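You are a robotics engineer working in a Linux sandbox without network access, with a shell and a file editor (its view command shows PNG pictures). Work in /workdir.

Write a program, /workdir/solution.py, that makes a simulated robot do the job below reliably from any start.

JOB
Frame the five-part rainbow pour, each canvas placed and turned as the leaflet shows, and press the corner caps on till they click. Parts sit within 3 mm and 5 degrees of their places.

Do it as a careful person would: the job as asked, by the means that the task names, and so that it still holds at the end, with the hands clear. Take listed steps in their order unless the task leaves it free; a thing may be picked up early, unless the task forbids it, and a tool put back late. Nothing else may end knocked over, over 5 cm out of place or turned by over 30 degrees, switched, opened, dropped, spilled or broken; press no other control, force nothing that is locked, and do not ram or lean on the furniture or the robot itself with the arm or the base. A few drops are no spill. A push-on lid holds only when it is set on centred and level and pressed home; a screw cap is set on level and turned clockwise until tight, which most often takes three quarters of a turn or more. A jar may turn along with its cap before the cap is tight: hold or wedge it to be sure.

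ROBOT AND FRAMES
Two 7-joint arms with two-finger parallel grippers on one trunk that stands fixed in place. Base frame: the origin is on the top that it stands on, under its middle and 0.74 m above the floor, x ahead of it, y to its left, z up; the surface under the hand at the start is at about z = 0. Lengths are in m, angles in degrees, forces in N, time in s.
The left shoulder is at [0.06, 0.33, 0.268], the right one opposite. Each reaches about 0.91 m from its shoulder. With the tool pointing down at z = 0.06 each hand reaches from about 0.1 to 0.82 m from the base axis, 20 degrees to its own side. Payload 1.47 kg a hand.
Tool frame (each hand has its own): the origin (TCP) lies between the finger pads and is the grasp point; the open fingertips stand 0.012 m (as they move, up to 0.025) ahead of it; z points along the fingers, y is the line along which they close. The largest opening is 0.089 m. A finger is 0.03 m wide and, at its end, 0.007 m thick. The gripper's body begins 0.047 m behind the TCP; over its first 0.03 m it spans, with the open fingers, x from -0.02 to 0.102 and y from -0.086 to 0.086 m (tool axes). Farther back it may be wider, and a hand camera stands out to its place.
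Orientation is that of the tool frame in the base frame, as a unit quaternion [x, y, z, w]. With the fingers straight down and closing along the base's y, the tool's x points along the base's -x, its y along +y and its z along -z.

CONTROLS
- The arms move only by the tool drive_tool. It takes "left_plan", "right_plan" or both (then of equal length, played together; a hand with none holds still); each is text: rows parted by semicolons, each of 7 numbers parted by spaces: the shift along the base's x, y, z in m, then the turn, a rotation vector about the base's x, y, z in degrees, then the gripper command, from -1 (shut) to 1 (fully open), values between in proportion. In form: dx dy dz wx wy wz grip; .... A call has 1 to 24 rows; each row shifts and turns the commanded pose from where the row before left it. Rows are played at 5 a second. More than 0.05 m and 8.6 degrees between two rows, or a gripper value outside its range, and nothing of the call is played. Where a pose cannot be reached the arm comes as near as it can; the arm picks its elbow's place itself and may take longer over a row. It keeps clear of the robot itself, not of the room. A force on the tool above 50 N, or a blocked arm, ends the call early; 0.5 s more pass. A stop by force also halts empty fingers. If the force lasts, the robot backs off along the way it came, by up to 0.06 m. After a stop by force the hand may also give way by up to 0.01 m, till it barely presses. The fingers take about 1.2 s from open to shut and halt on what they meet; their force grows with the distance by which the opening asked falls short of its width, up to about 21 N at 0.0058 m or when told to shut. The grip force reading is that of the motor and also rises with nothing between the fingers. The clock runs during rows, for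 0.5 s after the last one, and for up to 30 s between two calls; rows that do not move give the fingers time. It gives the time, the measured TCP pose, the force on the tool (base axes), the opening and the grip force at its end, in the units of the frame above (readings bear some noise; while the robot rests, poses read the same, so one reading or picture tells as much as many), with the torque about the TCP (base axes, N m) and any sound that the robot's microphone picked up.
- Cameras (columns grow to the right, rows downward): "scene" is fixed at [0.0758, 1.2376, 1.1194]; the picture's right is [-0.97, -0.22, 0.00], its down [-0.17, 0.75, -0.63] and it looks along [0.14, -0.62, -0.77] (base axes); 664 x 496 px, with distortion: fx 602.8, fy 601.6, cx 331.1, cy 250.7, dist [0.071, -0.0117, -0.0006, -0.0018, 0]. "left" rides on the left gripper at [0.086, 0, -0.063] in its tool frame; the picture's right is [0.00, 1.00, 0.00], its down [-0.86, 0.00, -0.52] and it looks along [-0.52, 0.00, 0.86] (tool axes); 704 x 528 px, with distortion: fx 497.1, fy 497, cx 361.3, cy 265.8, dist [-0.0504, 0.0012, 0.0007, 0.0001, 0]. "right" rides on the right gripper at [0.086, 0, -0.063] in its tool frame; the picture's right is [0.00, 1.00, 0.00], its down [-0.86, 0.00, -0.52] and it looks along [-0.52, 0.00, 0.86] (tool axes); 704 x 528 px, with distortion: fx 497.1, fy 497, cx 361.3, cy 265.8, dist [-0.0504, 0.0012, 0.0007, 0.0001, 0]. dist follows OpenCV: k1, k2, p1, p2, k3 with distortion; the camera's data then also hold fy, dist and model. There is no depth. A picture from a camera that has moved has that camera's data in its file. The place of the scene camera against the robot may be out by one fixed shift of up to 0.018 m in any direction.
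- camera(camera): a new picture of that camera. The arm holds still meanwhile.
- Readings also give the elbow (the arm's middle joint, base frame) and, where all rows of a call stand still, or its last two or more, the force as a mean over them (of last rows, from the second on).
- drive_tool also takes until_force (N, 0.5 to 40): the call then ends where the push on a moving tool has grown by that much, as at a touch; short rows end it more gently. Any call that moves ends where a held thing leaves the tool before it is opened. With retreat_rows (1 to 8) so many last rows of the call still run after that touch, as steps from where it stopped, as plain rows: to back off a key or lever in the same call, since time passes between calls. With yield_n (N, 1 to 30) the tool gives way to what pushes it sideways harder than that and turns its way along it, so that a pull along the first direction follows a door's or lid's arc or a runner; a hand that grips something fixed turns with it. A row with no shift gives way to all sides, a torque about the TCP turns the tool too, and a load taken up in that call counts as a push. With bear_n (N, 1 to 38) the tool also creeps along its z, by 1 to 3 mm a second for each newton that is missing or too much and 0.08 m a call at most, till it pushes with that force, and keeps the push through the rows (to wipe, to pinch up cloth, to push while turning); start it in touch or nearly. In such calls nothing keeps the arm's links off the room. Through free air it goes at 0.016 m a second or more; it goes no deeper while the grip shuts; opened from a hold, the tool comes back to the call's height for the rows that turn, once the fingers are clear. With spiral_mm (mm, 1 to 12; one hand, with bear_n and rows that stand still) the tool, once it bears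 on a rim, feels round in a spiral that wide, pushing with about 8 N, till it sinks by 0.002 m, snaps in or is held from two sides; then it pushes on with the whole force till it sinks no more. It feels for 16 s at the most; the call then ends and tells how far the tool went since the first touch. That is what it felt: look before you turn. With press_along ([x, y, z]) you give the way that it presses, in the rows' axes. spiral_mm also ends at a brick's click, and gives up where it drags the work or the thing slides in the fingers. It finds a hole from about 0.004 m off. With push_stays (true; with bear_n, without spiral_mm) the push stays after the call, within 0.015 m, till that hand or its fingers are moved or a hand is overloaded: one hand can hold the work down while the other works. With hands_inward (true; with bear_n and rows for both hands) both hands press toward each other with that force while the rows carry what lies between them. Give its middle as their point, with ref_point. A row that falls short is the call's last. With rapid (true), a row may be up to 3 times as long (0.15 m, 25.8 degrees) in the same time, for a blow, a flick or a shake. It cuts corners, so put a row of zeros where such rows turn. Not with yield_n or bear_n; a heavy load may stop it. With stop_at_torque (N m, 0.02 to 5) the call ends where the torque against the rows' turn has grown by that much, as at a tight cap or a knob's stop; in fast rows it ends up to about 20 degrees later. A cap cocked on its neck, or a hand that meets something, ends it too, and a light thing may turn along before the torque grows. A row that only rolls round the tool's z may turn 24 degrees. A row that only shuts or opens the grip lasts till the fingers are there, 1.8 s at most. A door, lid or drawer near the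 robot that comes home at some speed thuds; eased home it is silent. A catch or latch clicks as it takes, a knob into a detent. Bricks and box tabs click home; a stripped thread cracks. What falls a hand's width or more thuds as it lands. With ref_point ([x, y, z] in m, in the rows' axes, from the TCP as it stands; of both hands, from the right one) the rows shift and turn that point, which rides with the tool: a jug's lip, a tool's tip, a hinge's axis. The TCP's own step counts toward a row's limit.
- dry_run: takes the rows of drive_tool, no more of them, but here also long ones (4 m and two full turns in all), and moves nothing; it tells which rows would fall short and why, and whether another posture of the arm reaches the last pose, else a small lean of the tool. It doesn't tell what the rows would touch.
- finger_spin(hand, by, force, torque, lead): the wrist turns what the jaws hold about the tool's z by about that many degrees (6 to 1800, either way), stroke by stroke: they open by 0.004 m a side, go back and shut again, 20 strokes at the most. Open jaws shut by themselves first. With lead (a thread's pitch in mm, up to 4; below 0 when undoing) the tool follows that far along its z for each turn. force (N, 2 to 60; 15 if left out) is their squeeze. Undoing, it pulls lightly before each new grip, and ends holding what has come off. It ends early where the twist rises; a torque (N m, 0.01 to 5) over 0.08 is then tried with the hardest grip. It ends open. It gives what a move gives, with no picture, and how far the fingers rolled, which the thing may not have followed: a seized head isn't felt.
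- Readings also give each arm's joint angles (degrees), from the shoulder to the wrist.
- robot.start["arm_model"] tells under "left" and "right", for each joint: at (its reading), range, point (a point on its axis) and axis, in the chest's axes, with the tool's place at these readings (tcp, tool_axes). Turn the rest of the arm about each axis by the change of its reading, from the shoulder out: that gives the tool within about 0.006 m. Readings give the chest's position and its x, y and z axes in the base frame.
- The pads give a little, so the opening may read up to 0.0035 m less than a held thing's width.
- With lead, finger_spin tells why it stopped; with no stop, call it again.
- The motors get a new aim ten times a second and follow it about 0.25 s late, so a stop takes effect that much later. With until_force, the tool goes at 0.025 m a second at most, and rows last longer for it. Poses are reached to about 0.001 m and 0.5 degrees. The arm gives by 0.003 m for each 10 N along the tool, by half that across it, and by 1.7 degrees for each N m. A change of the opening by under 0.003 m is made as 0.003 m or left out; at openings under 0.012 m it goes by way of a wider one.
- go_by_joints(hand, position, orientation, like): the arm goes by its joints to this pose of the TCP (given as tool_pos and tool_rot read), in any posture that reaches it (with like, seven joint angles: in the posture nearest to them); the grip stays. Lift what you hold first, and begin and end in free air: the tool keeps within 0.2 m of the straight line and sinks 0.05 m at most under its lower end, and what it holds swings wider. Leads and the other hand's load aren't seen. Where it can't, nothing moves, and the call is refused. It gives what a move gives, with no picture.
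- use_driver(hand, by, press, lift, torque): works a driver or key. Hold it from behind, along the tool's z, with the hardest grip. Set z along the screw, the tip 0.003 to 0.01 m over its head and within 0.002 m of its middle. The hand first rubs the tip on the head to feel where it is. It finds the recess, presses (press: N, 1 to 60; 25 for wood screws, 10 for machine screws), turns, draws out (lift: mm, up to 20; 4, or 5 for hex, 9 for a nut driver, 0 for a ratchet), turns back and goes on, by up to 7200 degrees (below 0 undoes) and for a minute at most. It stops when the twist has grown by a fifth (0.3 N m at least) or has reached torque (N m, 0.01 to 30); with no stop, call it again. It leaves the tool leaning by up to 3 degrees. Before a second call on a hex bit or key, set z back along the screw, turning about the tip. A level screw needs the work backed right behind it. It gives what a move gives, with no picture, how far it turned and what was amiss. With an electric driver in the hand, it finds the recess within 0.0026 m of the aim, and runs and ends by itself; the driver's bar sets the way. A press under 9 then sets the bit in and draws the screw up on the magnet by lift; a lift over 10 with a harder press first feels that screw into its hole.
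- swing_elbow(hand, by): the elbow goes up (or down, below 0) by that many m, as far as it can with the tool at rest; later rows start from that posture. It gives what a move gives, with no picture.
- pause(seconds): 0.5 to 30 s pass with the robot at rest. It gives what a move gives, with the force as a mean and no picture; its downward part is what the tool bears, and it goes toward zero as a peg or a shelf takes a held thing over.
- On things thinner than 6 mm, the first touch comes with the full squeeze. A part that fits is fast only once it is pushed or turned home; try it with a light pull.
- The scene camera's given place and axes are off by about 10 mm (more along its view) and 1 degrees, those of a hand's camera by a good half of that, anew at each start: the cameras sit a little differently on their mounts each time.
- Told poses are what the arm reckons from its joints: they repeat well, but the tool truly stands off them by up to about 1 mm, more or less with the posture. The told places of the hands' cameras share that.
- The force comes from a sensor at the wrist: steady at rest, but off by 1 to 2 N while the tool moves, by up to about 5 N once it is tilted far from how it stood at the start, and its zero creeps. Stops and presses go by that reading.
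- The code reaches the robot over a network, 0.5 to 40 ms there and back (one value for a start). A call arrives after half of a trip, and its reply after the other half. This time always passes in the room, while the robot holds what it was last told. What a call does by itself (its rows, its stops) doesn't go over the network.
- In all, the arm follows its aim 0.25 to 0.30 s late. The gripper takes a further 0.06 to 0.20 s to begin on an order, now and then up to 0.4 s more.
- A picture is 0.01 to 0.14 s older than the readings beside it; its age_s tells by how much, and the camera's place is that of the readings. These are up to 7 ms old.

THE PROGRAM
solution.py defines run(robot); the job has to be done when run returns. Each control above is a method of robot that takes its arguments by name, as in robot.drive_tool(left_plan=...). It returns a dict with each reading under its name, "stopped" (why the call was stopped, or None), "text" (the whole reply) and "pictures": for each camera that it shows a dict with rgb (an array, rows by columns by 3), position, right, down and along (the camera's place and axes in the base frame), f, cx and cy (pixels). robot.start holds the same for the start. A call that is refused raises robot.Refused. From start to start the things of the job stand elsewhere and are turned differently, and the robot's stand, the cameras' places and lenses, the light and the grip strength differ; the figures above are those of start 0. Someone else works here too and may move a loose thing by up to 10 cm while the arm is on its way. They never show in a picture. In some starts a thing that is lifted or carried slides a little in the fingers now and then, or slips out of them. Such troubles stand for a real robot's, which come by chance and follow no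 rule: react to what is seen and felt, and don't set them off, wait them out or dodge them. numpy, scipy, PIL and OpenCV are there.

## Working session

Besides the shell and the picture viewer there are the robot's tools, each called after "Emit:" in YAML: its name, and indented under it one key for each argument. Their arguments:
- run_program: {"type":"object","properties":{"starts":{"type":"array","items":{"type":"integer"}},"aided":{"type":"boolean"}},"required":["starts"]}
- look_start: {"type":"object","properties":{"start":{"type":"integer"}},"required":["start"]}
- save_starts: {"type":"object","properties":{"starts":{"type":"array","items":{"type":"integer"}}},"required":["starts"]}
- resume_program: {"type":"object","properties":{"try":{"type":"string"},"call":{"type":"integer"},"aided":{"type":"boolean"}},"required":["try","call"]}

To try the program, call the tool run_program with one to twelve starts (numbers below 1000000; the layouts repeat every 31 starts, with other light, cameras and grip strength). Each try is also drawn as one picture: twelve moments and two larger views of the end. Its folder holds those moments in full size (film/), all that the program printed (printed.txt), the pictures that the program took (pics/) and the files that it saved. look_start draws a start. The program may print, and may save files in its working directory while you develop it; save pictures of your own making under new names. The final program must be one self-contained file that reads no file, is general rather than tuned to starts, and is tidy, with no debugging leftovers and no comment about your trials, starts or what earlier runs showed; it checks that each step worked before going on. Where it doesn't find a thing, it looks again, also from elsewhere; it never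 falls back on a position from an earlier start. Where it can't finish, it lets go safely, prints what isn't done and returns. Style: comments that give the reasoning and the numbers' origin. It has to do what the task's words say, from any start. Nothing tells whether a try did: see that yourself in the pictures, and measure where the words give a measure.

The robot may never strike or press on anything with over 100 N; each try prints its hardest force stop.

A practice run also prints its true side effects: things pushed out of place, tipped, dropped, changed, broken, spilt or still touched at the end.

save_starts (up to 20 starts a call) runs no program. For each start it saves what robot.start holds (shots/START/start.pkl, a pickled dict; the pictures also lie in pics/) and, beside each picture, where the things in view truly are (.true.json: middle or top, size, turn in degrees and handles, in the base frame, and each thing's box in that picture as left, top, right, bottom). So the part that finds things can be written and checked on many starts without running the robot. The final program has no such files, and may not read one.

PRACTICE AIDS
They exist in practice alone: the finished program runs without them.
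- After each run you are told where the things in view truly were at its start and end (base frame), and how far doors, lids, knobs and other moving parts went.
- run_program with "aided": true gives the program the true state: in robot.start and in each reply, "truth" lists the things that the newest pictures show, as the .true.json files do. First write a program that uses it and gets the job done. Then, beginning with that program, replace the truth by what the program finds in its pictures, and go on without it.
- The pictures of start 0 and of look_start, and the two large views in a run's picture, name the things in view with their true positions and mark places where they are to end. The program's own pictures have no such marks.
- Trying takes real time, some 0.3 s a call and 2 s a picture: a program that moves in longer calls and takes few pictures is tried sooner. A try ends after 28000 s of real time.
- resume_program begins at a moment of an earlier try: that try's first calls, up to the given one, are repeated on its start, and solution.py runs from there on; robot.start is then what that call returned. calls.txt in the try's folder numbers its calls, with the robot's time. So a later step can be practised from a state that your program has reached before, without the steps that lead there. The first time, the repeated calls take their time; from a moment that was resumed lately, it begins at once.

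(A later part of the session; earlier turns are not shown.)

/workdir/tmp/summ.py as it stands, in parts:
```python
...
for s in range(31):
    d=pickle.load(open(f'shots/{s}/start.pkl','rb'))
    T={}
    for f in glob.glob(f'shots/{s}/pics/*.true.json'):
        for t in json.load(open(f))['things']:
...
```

View /workdir/tmp/scenes0.png

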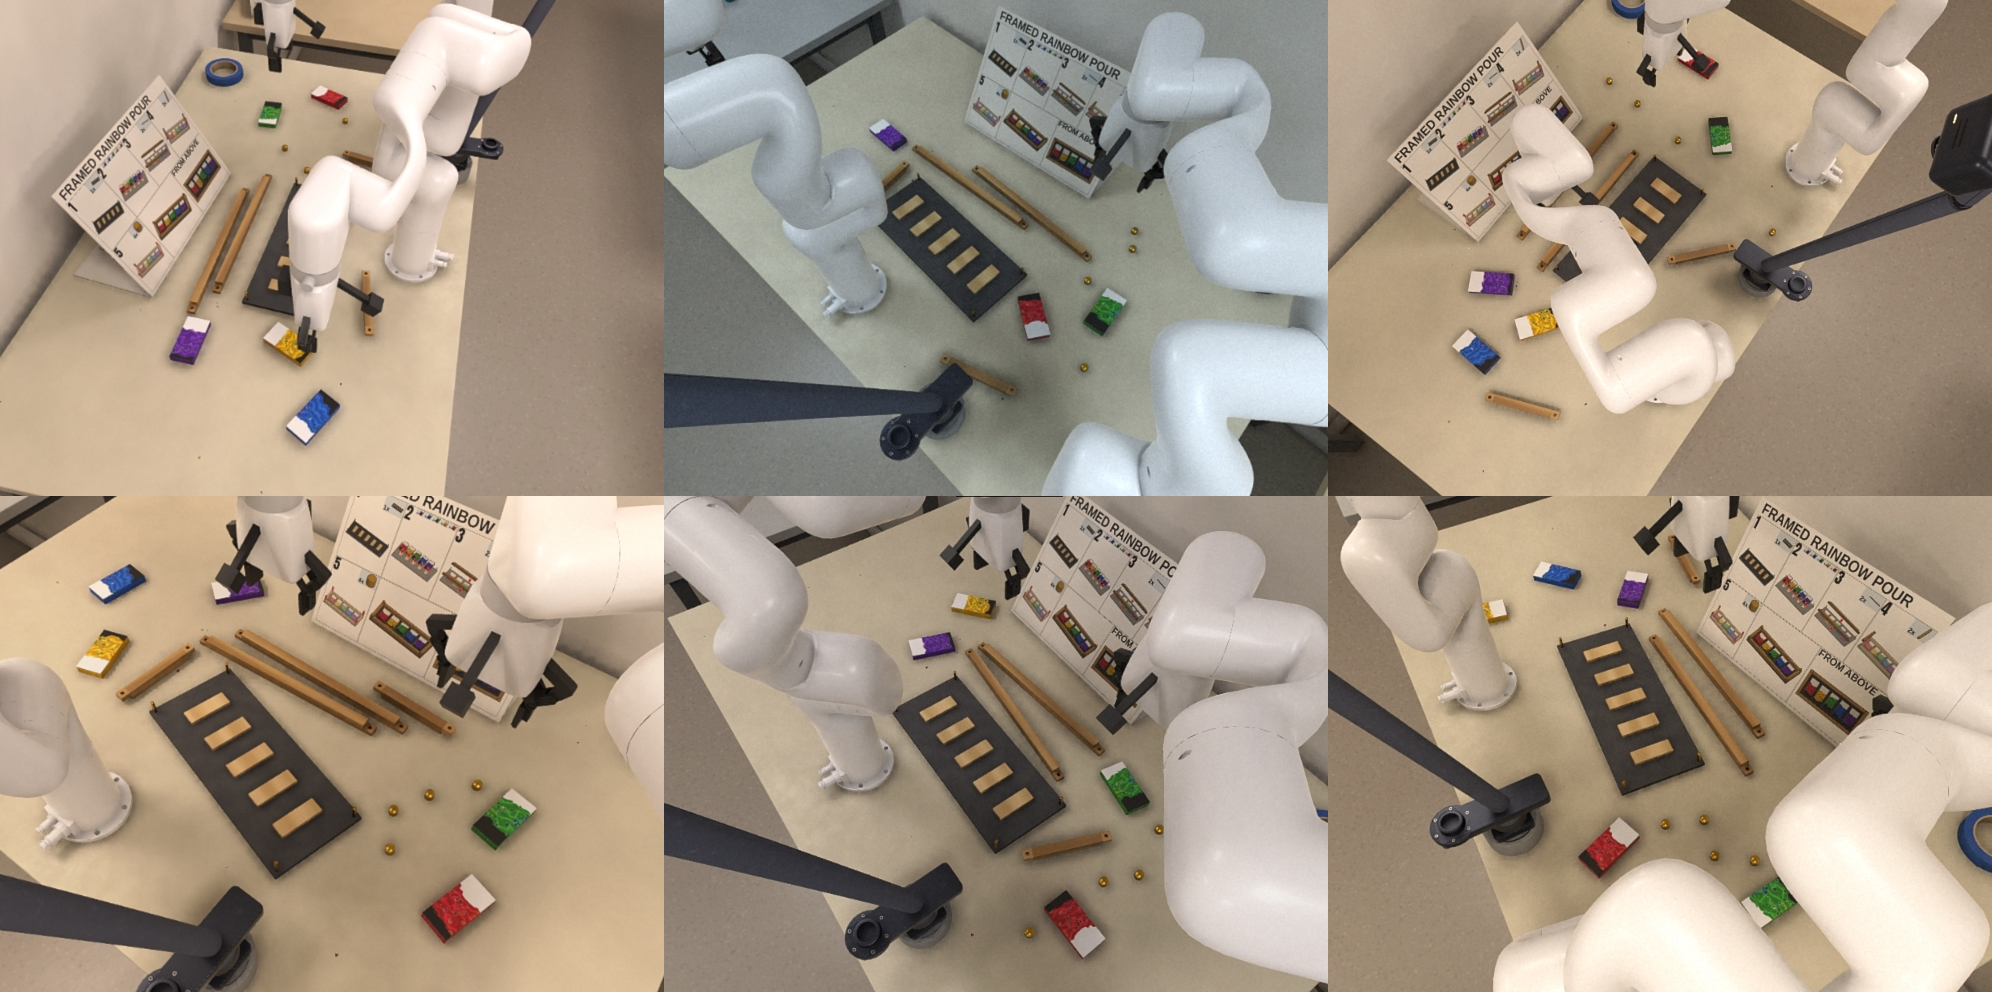

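```bash
cd /workdir; python3 -c "
import cv2,numpy as np
ims=[cv2.imread(f'shots/{s}/pics/000_scene.png') for s in (7,17,24,29,20,9)]
cv2.imwrite(f'tmp/a.png',np.vstack([np.hstack(ims[:3]),np.hstack(ims[3:])]))
"; grep -o '{"name": "[a-z ]*leaflet[^}]*}' shots/1/pics/000_scene.true.json shots/2/pics/000_scene.true.json
```

```text
shots/1/pics/000_scene.true.json:{"name": "frame leaflet", "centre": [0.697, 0.316, 0.133], "size": [0.42, 0.193, 0.265], "yaw": -86.0, "tilt": 0, "foot_top_z": [0.0, 0.265], "box": [299, 5, 469, 199]}
shots/2/pics/000_scene.true.json:{"name": "frame leaflet", "centre": [0.697, 0.119, 0.133], "size": [0.42, 0.193, 0.265], "yaw": -89.0, "tilt": 0, "foot_top_z": [0.0, 0.265], "box": [56, 19, 256, 242]}
```

View /workdir/tmp/a.png

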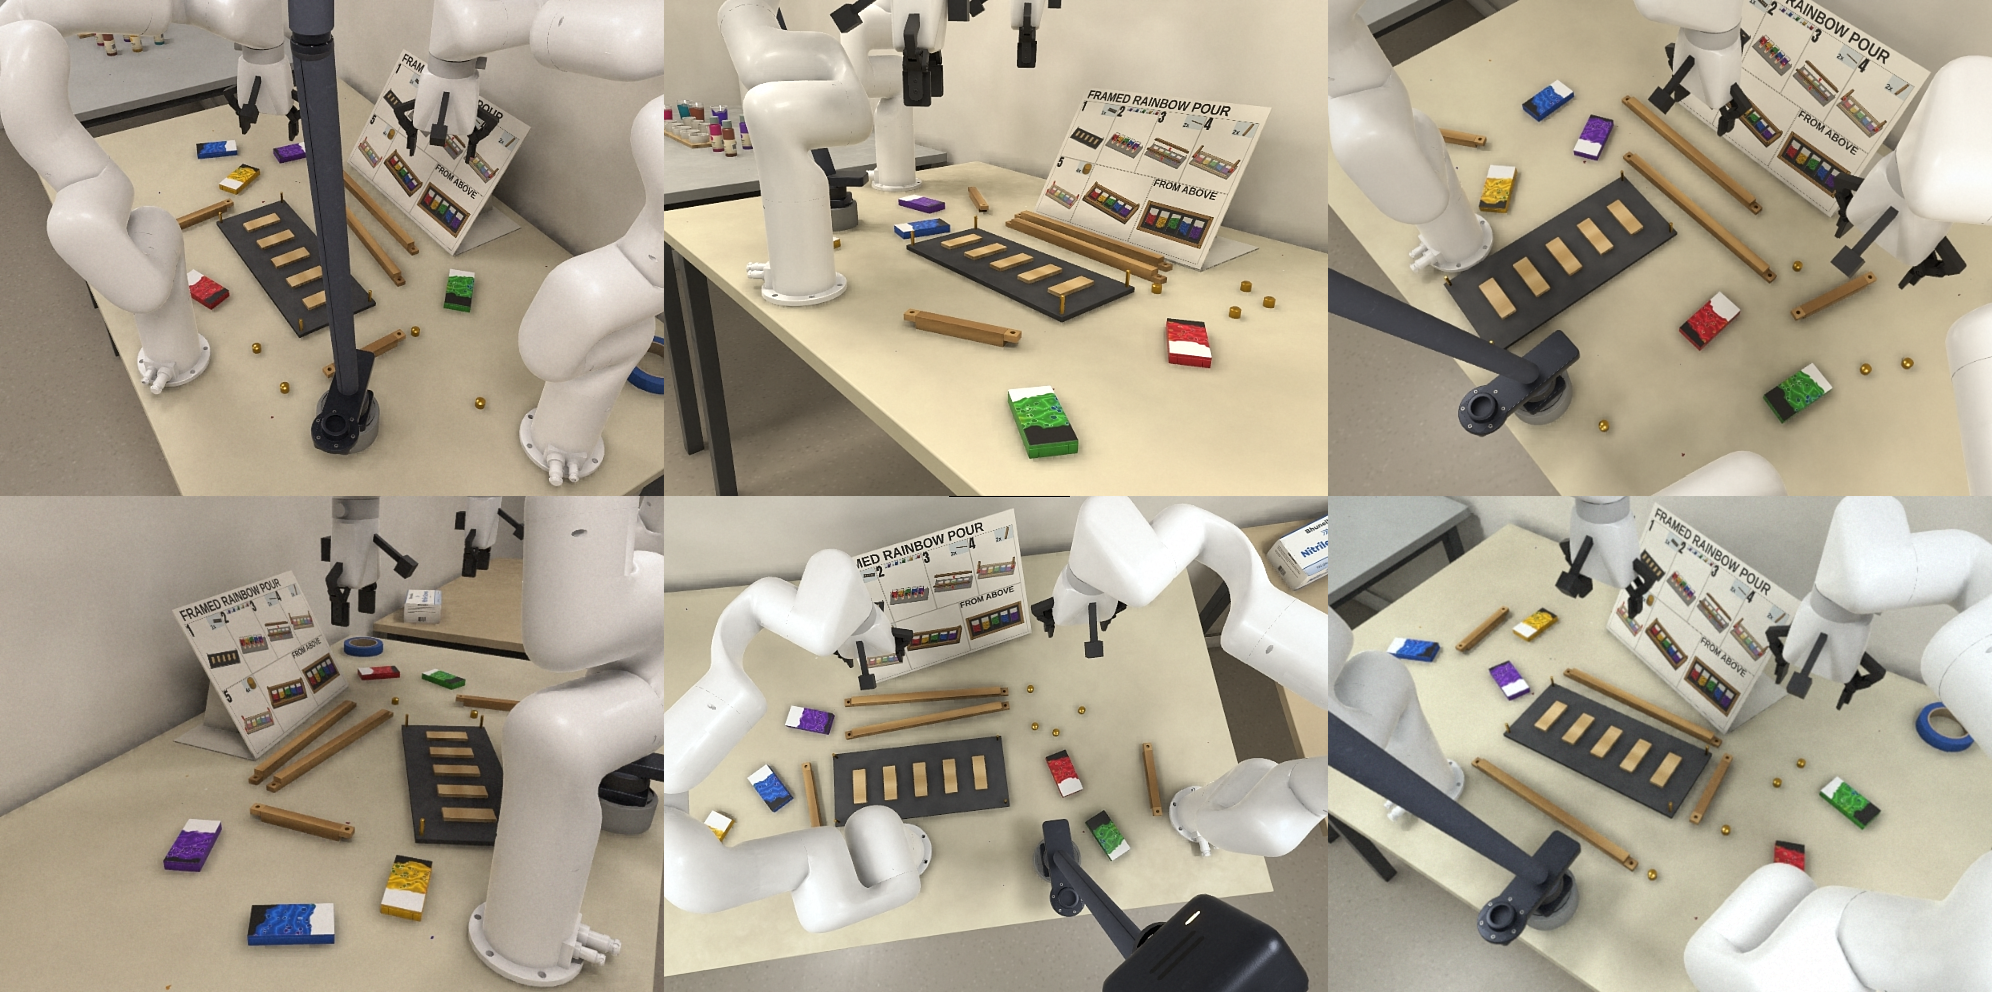

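```bash
cd /workdir; cat > tmp/explib.py <<'E'
import numpy as np, pickle, time
from scipy.spatial.transform import Rotation as Rot
DOWN=Rot.from_quat([0,1,0,0])
def ori(yaw=0,pitch=0,roll=0):
    return Rot.from_euler('z',yaw,degrees=True)*Rot.from_euler('y',-pitch,degrees=True)*Rot.from_euler('x',roll,degrees=True)*DOWN
class H:
    def __init__(s,robot,name):
        s.r=robot;s.n=name;s.last=robot.start;s.sync();s.g=1.0
    def sync(s):
        s.p=np.array(s.last[s.n+'_tool_pos'],float);s.R=Rot.from_quat(s.last[s.n+'_tool_rot'])
    def rows(s,p,R,g,step=0.04,n=None):
        dp=np.array(p)-s.p;dw=(R*s.R.inv()).as_rotvec(degrees=True)
        n=n or max(1,int(np.ceil(max(np.linalg.norm(dp)/step,np.linalg.norm(dw)/8))))
        return [list(dp/n)+list(dw/n)+[g]]*n
    def play(s,rows,**k):
        for i in range(0,len(rows),24):
            s.last=s.r.drive_tool(**{s.n+'_plan':'; '.join(' '.join(f'{v:.6f}' for v in r) for r in rows[i:i+24])},**k)
            if s.last['stopped']: print('STOP',s.last['stopped']);break
        return s.last
    def go(s,p=None,R=None,g=None,step=0.04,n=None,**k):
        p=s.p if p is None else np.array(p,float);R=s.R if R is None else R;g=s.g if g is None else g
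        s.play(s.rows(p,R,g,step,n),**k);s.p=p;s.R=R;s.g=g
        if s.last['stopped'] or k: s.sync()
        return s.last
    def show(s,t=''):
        l=s.last;n=s.n
        print(t,l['clock'],l[n+'_tool_pos'],l[n+'_tool_rot'],'F',l[n+'_force'],'T',l[n+'_wrist_torque'],'w',l[n+'_grip_width'],l[n+'_grip_force'],l[n+'_joint angles'])
    def pic(s,name):
        r=s.r.camera(camera=s.n);pickle.dump((r,s.last),open(name+'.pkl','wb'));return r
E
cat tmp/explib.py > solution.py; cat >> solution.py <<'E'
def run(robot):
    L=H(robot,'left');R=H(robot,'right')
    R.go([0.35,-0.3,0.3])
    t=time.time();r=L.go([0.35,0.6,0.33]);print(time.time()-t,r['text'],r.keys(),r['pictures'].keys())
    L.go([0.47,0.31,0.32],ori(4,18));t=time.time();r=L.pic('leaf0');print(time.time()-t,r['text'],r.keys())
    L.go([0.60,0.42,0.27],ori(4,23));L.pic('leaf1')
    L.go([0.61,0.22,0.27],ori(4,23));L.pic('leaf2')
    L.go([0.58,0.20,0.18],ori(4,20));L.pic('leaf3')
    L.go([0.57,0.40,0.18],ori(4,20));L.pic('leaf4')
    L.go([0.38,0.27,0.25],ori(0,-31));L.pic('board0');L.show()
    L.go([0.33,0.40,0.07],ori(0,0));L.pic('board1');L.show()
    L.go([0.33,0.46,0.06],ori(-60,0));L.pic('board2');L.show()
    L.go([0.42,0.58,0.05],ori(0,0));L.pic('board3');L.show()
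    R.go([0.43,-0.04,0.15]);R.go([0.43,-0.04,0.04]);R.pic('cap')
    r=robot.dry_run(left_plan='-0.3 -0.7 0 0 0 0 1; 0 0 0 0 0 170 1');print(r)
    print([a for a in dir(robot) if not a.startswith('__')])
E
```

```text
(no output)
```

Emit:
run_program:
  starts: [1]
  aided: true

```text
start 1: the program ran to its end; ended at 30 s after 24 calls; force stops 0; side effects: none; picture: runs/003_start1/film.png
truly, at the start (base frame, m): frame backboard middle [0.272, 0.272, 0.02], turned -93.0 degrees; red mini canvas middle [0.276, -0.004, 0.008], turned 144.0 degrees; yellow mini canvas middle [0.186, 0.608, 0.008], turned 106.0 degrees; green mini canvas middle [0.393, -0.112, 0.008], turned -85.0 degrees; blue mini canvas middle [0.192, 0.73, 0.008], turned -167.0 degrees; purple mini canvas middle [0.405, 0.63, 0.008], turned -2.0 degrees; long frame rail middle [0.434, 0.355, 0.01], turned -88.0 degrees; short frame rail middle [0.289, 0.506, 0.01], turned 7.0 degrees; long frame rail middle [0.482, 0.187, 0.01], turned -91.0 degrees; short frame rail middle [0.101, -0.006, 0.01], turned -72.0 degrees; corner cap middle [0.264, -0.155, 0.008], turned -74.0 degrees; corner cap middle [0.428, -0.039, 0.008], turned -7.0 degrees; corner cap middle [0.613, -0.04, 0.008], turned -35.0 degrees; corner cap middle [0.568, -0.065, 0.008], turned 10.0 degrees; frame leaflet middle [0.697, 0.316, 0.133], turned -86.0 degrees
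truly, at the end (base frame, m): frame backboard middle [0.272, 0.272, 0.02], turned -93.0 degrees; red mini canvas middle [0.276, -0.004, 0.008], turned 144.0 degrees; green mini canvas middle [0.393, -0.112, 0.008], turned -85.0 degrees; purple mini canvas middle [0.405, 0.63, 0.008], turned -2.0 degrees; long frame rail middle [0.434, 0.355, 0.01], turned -88.0 degrees; short frame rail middle [0.289, 0.506, 0.01], turned 7.0 degrees; long frame rail middle [0.482, 0.187, 0.01], turned -91.0 degrees; short frame rail middle [0.101, -0.006, 0.01], turned -72.0 degrees; corner cap middle [0.264, -0.155, 0.008], turned -74.0 degrees; corner cap middle [0.428, -0.039, 0.008], turned -7.0 degrees; frame leaflet middle [0.697, 0.316, 0.133], turned -86.0 degrees
0.0888 0.0 [-86.1, 19.3, 50.6, 133.9, -25.8, 36.4, 164.3]
{'stopped': None, 'text': 'left hand would fall short: row 1, 2 (row 1: joint 7 at its end (1 is at the shoulder); short by 0.268 m and 0.0 degrees; another posture of the arm reaches the last pose)', 'left hand would fall short': 'row 1, 2 (row 1: joint 7 at its end (1 is at the shoulder); short by 0.268 m and 0.0 degrees; another posture of the arm reaches the last pose)', 'truth': [{'name': 'frame backboard', 'centre': [0.272, 0.272, 0.02], 'size': [0.39, 0.168, 0.039], 'yaw': -93.0, 'tilt': 0, 'foot_top_z': [0.0, 0.039]}, {'name': 'red mini canvas', 'centre': [0.276, -0.004, 0.008], 'size': [0.05, 0.1, 0.016], 'yaw': 144.0, 'tilt': 0, 'foot_top_z': [0.0, 0.016]}, {'name': 'green mini canvas', 'centre': [0.393, -0.112, 0.008], 'size': [0.05, 0.1, 0.016], 'yaw': -85.0, 'tilt': 0, 'foot_top_z': [0.0, 0.016]}, {'name': 'purple mini canvas', 'centre': [0.405, 0.63, 0.008], 'size': [0.05, 0.1, 0.016], 'yaw': -2.0, 'tilt': 0, 'foot_top_z': [0.0, 0.016]}, {'name':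 'long frame rail', 'centre': [0.434, 0.355, 0.01], 'size': [0.39, 0.018, 0.02], 'yaw': -88.0, 'tilt': 0, 'foot_top_z': [0.0, 0.02]}, {'name': 'short frame rail', 'centre': [0.289, 0.506, 0.01], 'size': [0.168, 0.018, 0.02], 'yaw': 7.0, 'tilt': 0, 'foot_top_z': [0.0, 0.02]}, {'name': 'long frame rail', 'centre': [0.482, 0.187, 0.01], 'size': [0.39, 0.018, 0.02], 'yaw': -91.0, 'tilt': 0, 'foot_top_z': [0.0, 0.02]}, {'name': 'short frame rail', 'centre': [0.101, -0.006, 0.01], 'size': [0.168, 0.018, 0.02], 'yaw': -72.0, 'tilt': 0, 'foot_top_z': [0.0, 0.02]}, {'name': 'corner cap', 'centre': [0.264, -0.155, 0.008], 'size': [0.016, 0.016, 0.015], 'yaw': -74.0, 'tilt': 0, 'foot_top_z': [0.0, 0.015]}, {'name': 'corner cap', 'centre': [0.428, -0.039, 0.008], 'size': [0.016, 0.016, 0.015], 'yaw': -7.0, 'tilt': 0, 'foot_top_z': [0.0, 0.015]}, {'name': 'corner cap', 'centre': [0.613, -0.04, 0.008], 'size': [0.016, 0.016, 0.015], 'yaw': -35.0, 'tilt': 0, 'foot_top_z': [0.0, 0.015]}, {'name': 'corner cap', 'centre': [0.568, -0.065, 0.008], 'size': [0.016, 0.016, 0.015], 'yaw': 10.0, 'tilt': 0, 'foot_top_z': [0.0, 0.015]}, {'name': 'frame leaflet', 'centre': [0.697, 0.316, 0.133], 'size': [0.42, 0.193, 0.265], 'yaw': -86.0, 'tilt': 0, 'foot_top_z': [0.0, 0.265]}, {'name': 'masking tape', 'centre': [0.72, -0.31, 0.013], 'size': [0.112, 0.112, 0.025], 'yaw': -70.0, 'tilt': 0, 'foot_top_z': [0.0, 0.025]}], 'pictures': {}}
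['Refused', '_answer', '_n', 'start']
```

```bash
cd /workdir; ls runs/003_start1 runs/003_start1/pics; head -c 3500 runs/003_start1/printed.txt; cut -c1-200 runs/003_start1/calls.txt | head
```

```text
runs/003_start1:
board0.pkl
board1.pkl
board2.pkl
board3.pkl
calls.txt
cap.pkl
film
film.png
leaf0.pkl
leaf1.pkl
leaf2.pkl
leaf3.pkl
leaf4.pkl
pics
printed.txt
solution.py

runs/003_start1/pics:
000_left.json
000_left.png
000_right.json
000_right.png
000_scene.json
000_scene.png
005_left.json
005_left.png
007_left.json
007_left.png
010_left.json
010_left.png
012_left.json
012_left.png
014_left.json
014_left.png
017_left.json
017_left.png
019_left.json
019_left.png
021_left.json
021_left.png
024_left.json
024_left.png
027_right.json
027_right.png
1.1566047668457031 clock: 6.0
left_tool_pos: [0.3492, 0.6004, 0.3305]
left_tool_rot: [0.0, 1.0, 0.0, 0.0]
left_force: [-0.1, 0.5, -0.3]
left_wrist_torque: [-0.07, 0.0, 0.0]
left_grip_width: 0.0888
left_grip_force: 0.1
left_joint angles: [-64.5, -17.2, 18.2, 116.7, 5.4, 79.7, 132.0]
left_elbow: [0.058, 0.2879, 0.5628]
right_tool_pos: [0.3504, -0.3001, 0.3006]
right_tool_rot: [0.0, 1.0, 0.0, 0.001]
right_force: [-0.1, 0.1, 0.0]
right_wrist_torque: [-0.02, -0.02, 0.0]
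right_grip_width: 0.0888
right_grip_force: 0.0
right_joint angles: [12.1, -37.4, -4.6, 137.6, -2.9, 79.6, -171.0]
right_elbow: [-0.0721, -0.363, 0.533]
left joints allow a turn about the tool's z of: [320.0, -50.0]
chest position: [-0.0001, 0.0002, 0.2679]
chest axes: [[1.0, 0.0, 0.0], [0.0, 1.0, 0.0], [0.0, 0.0, 1.0]] dict_keys(['stopped', 'text', 'clock', 'left_tool_pos', 'left_tool_rot', 'left_force', 'left_wrist_torque', 'left_grip_width', 'left_grip_force', 'left_joint angles', 'left_elbow', 'right_tool_pos', 'right_tool_rot', 'right_force', 'right_wrist_torque', 'right_grip_width', 'right_grip_force', 'right_joint angles', 'right_elbow', "left joints allow a turn about the tool's z of", 'chest position', 'chest axes', 'truth', 'pictures']) dict_keys([])
0.7609970569610596 taken dict_keys(['stopped', 'text', 'taken', 'truth', 'pictures'])
 18.8 [0.3808, 0.27, 0.2512] [0.001, 0.964, 0.0, -0.267] F [0.1, -0.4, -0.3] T [0.05, 0.03, -0.02] w 0.0888 0.0 [-87.4, -35.1, 78.9, 113.2, 24.8, 106.4, 159.8]
 20.6 [0.3308, 0.401, 0.0718] [0.0, 1.0, 0.0, 0.0] F [-0.3, 0.1, -0.1] T [-0.01, -0.05, 0.01] w 0.0888 0.0 [-72.0, -38.9, 65.8, 162.7, 50.1, 48.2, 129.3]
 22.9 [0.331, 0.4598, 0.0616] [0.498, 0.867, -0.002, 0.002] F [0.2, 0.0, 0.0] T [0.01, 0.01, 0.0] w 0.0888 0.1 [-76.4, -21.0, 56.6, 161.2, 32.0, 35.0, 71.4]
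 25.1 [0.421, 0.5806, 0.0519] [-0.003, 1.0, 0.001, -0.002] F [-0.2, 0.2, -0.3] T [-0.01, -0.02, 0.0] w 0.0888 0.0 [-86.1, 19.3, 50.6, 133.9, -25.8, 36.4, 164.3]
{'stopped': None, 'text': 'left hand would fall short: row 1, 2 (row 1: joint 7 at its end (1 is at the shoulder); short by 0.268 m and 0.0 degrees; another posture of the arm reaches the last pose)', 'left hand would fall short': 'row 1, 2 (row 1: joint 7 at its end (1 is at the shoulder); short by 0.268 m and 0.0 degrees; another posture of the arm reaches the last pose)', 'truth': [{'name': 'frame backboard', 'centre': [0.272, 0.272, 0.02], 'size': [0.39, 0.168, 0.039], 'yaw': -93.0, 'tilt': 0, 'foot_top_z': [0.0, 0.039]}, {'name': 'red mini canvas', 'centre': [0.276, -0.004, 0.008], 'size': [0.05, 0.1, 0.016], 'yaw': 144.0, 'tilt': 0, 'foot_top_z': [0.0, 0.016]}, {'name': 'green mini canvas', 'centre': [0.393, -0.112, 0.008], 'size': [0.05, 0.1, 0.016], 'yaw': -85.0, 'tilt': 0, 'foot_top_z': [0.0, 0.016]}, {'name': 'purple mini canvas', 'centre': [0.405, 0.63, 0.008], 'size': [0.05, 0.1, 0.016], 'yaw': -2.0, 'tilt': 0, 'foot_top_z': [0.0, 0.016]}, {'name': 'long frame rail', 'centre': [0.434, 0.355, 0.01], 'size': [0.39, 0.018, 0.02], 'yaw': -88.0, 'tilt': 0, 'foot_top_z': [0.0, 0.02]}, {'name': 'short frame rail', 'centre': [0.289, 0.506, 0.01], 'size': [0.168, 0.018, 0.02], 'yaw': 7.0, 'tilt': 0, 'foot_top_z': [0.0, 0.02]}, {'name': 'long frame rail', 'centre': [0.482, 0.187, 0.01], 'size': [0.39, 0.018, 0.02], 'yaw': -91.0, 'tilt': 0, 'foot_top_z': [0.0, 0.02]}, {'name': 'short frame rail', 'centre': [0.101, -0.006, 0.01], 'size': [0.168, 0.018, 0.02], 'yaw': -72.0, 'tilt': 0, 'foot_top_z': [0.0, 0.02]}, {'nam1 3.2 s drive_tool
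2 6.0 s drive_tool
3 8.4 s drive_tool
4 8.4 s camera
5 10.0 s drive_tool
6 10.1 s camera
7 12.7 s drive_tool
8 12.7 s camera
9 14.8 s drive_tool
10 14.8 s camera
```

```bash
cd /workdir; cat > tmp/mont.py <<'E'
import sys,cv2,numpy as np
out,cols,scale=sys.argv[1],int(sys.argv[2]),float(sys.argv[3])
ims=[cv2.imread(f) for f in sys.argv[4:]]
h,w=ims[0].shape[:2]
ims=[cv2.resize(i,(int(w*scale),int(h*scale)),interpolation=cv2.INTER_AREA if scale<1 else cv2.INTER_CUBIC) for i in ims]
for i,f in zip(ims,sys.argv[4:]): cv2.putText(i,f.split('/')[-1][:-4],(3,14),0,0.5,(255,0,255),1)
while len(ims)%cols: ims.append(ims[0]*0)
cv2.imwrite(out,np.vstack([np.hstack(ims[i:i+cols]) for i in range(0,len(ims),cols)]))
E
P=runs/003_start1/pics; python3 tmp/mont.py tmp/a.png 2 1.2 $P/007_left.png $P/010_left.png $P/014_left.png $P/012_left.png; python3 -c "
import cv2;a=cv2.imread('tmp/a.png');cv2.imwrite('tmp/a.png',a[::-1,::-1])"; python3 tmp/mont.py tmp/b.png 3 0.95 $P/005_left.png $P/017_left.png $P/019_left.png $P/021_left.png $P/024_left.png $P/027_right.png
```

```text
(no output)
```

View /workdir/tmp/a.png

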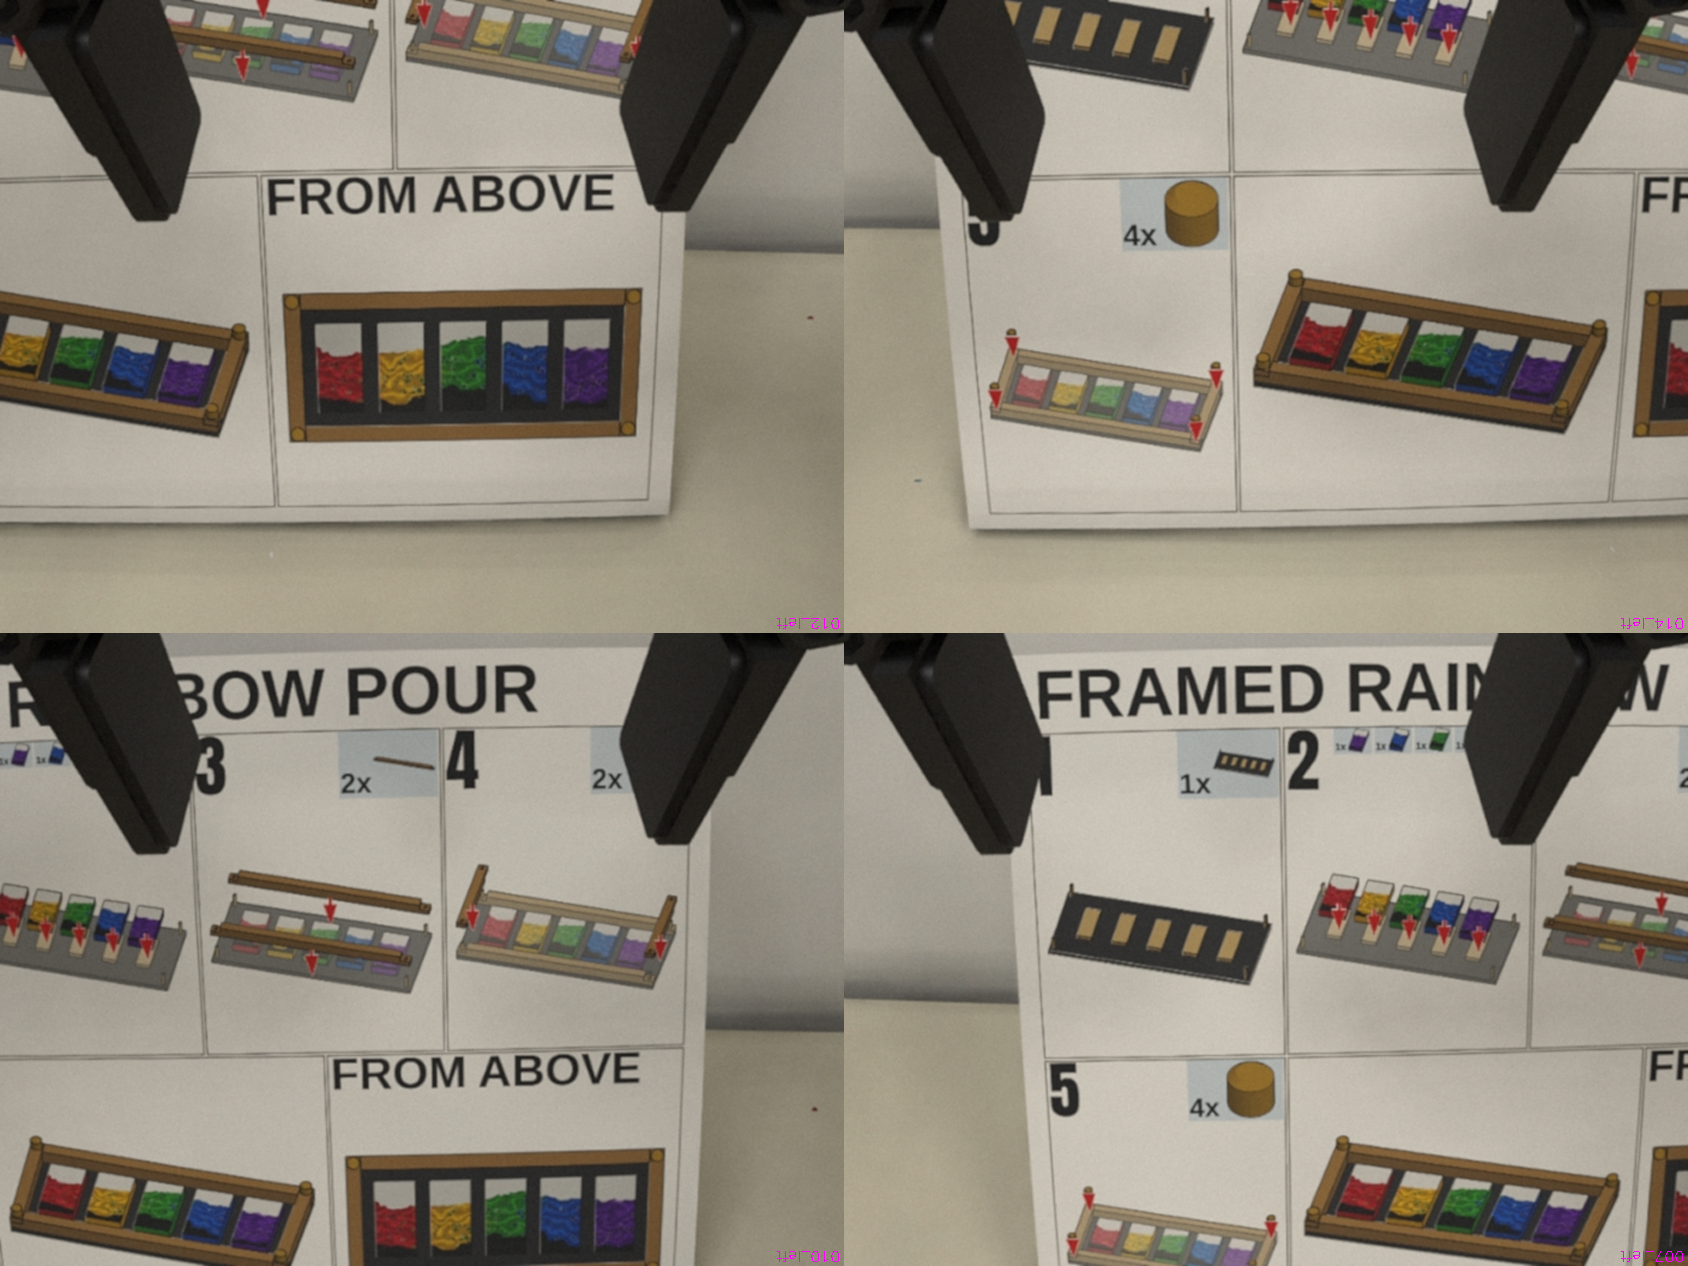

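View /workdir/tmp/b.png

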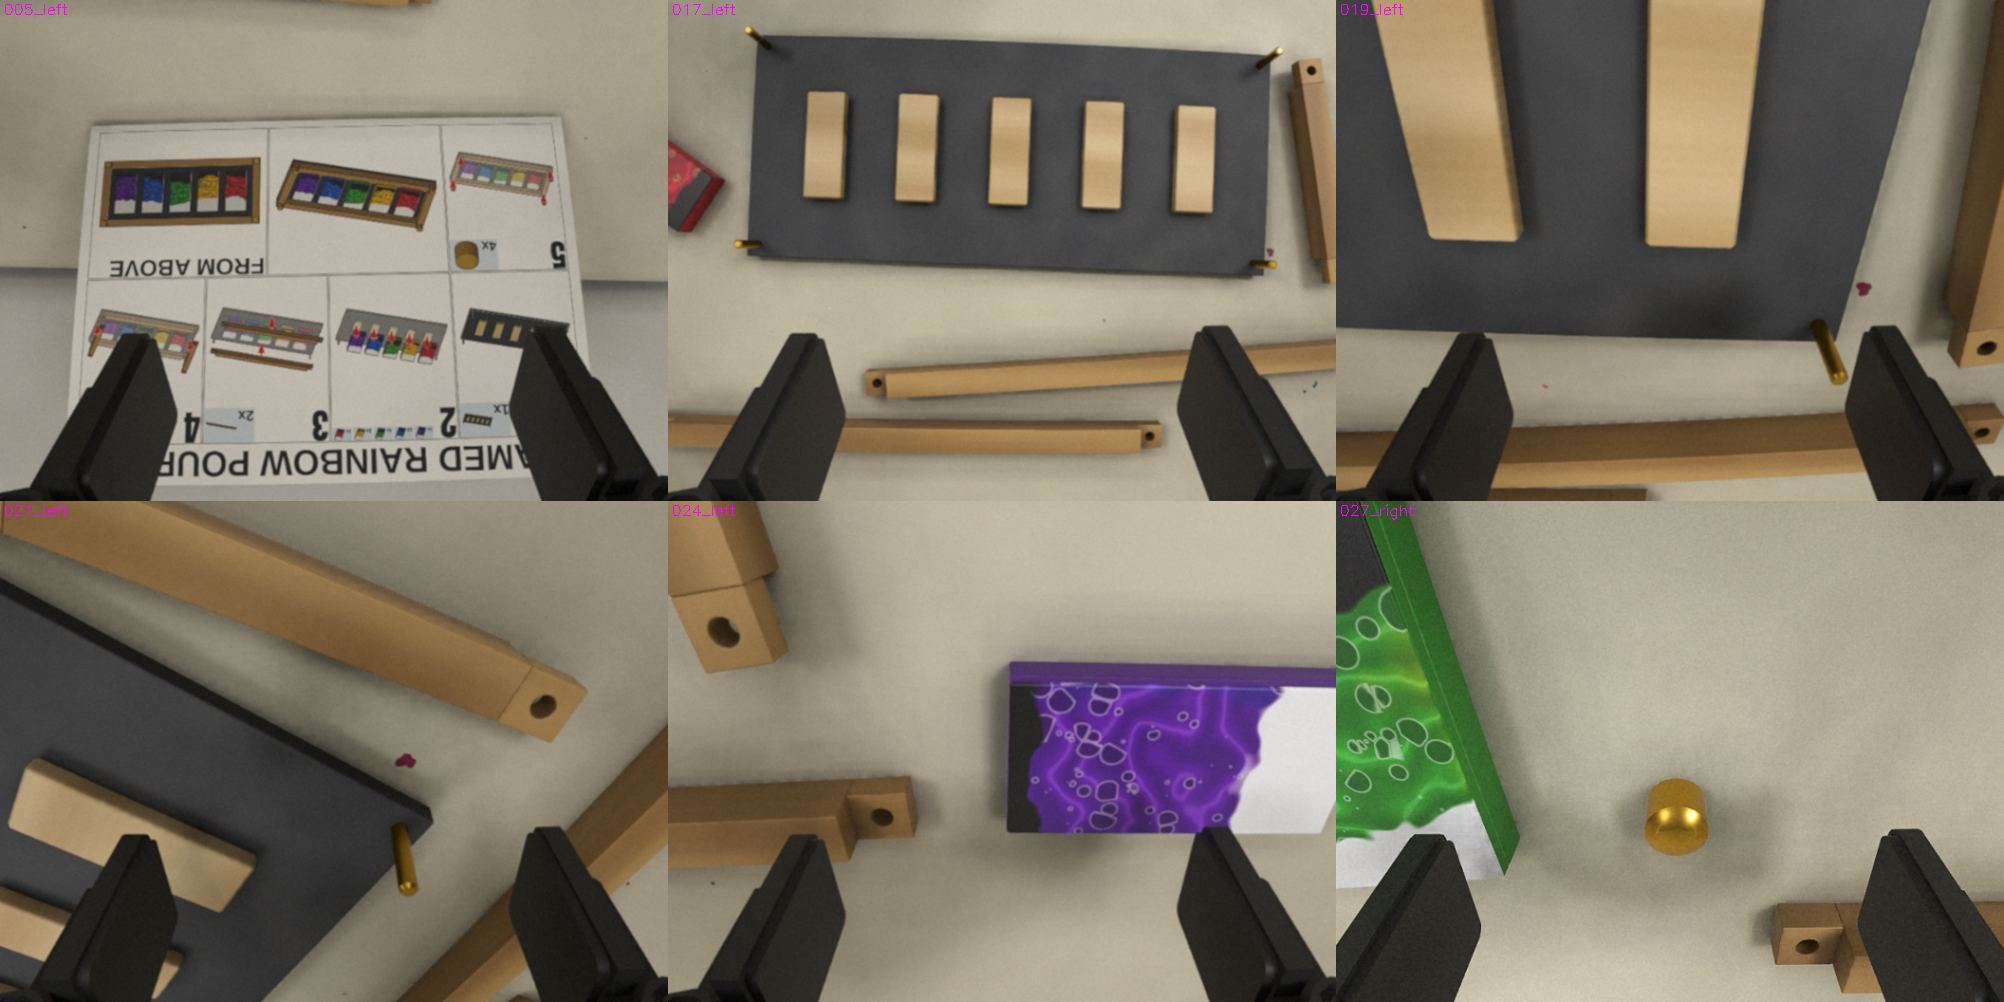

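```bash
cd /workdir
cat > tmp/leaf.py <<'E'
import pickle,json,glob,cv2,numpy as np
out=[]
for s in range(31):
    d=pickle.load(open(f'shots/{s}/start.pkl','rb'))
    L=None
    for f in glob.glob(f'shots/{s}/pics/*.true.json'):
        for t in json.load(open(f))['things']:
            if 'leaflet' in t['name']: L=t
    if L is None: L={'centre':[0.70,0.34,0.133],'yaw':-88}
    a=np.radians(L['yaw']);ex=np.array([np.cos(a),np.sin(a),0]);ey=np.array([-np.sin(a),np.cos(a),0])
    u,v=np.meshgrid(np.linspace(-0.12,0.23,420),np.linspace(0.0,-0.5,190))
    P=np.array(L['centre'])+u[...,None]*ex+v[...,None]*(0.193*ey+[0,0,0.265])
    p=d['pictures']['scene'];R=np.array([p['right'],p['down'],p['along']])
    c=(P-p['position'])@R.T
    uv,_=cv2.projectPoints(c.reshape(-1,3),np.zeros(3),np.zeros(3),np.array([[p['f'],0,p['cx']],[0,p['fy'],p['cy']],[0,0,1]]),p['dist'])
    uv=uv.reshape(190,420,2).astype('f4')
    im=cv2.remap(p['rgb'][...,::-1].copy(),uv[...,0],uv[...,1],cv2.INTER_CUBIC);cv2.putText(im,str(s),(3,14),0,0.5,(255,0,255),1);out.append(im)
    q=d['pictures']['left'];print(s,q['f'],q['fy'],q['cx'],q['cy'],q['dist'],p['f'],p['rgb'].shape) if s<4 else 0
out.append(out[0]*0)
cv2.imwrite('tmp/a.png',np.vstack([np.hstack(out[i:i+4]) for i in range(0,32,4)]))
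E
python3 tmp/leaf.py
```

```text
0 497.1 497.0 361.3 265.8 [-0.0504  0.0012  0.0007  0.0001  0.    ] 602.8 (496, 664, 3)
1 497.1 497.0 361.3 265.8 [-0.0504  0.0012  0.0007  0.0001  0.    ] 457.4 (496, 664, 3)
2 497.1 497.0 361.3 265.8 [-0.0504  0.0012  0.0007  0.0001  0.    ] 619.1 (496, 664, 3)
3 497.1 497.0 361.3 265.8 [-0.0504  0.0012  0.0007  0.0001  0.    ] 602.3 (496, 664, 3)
```

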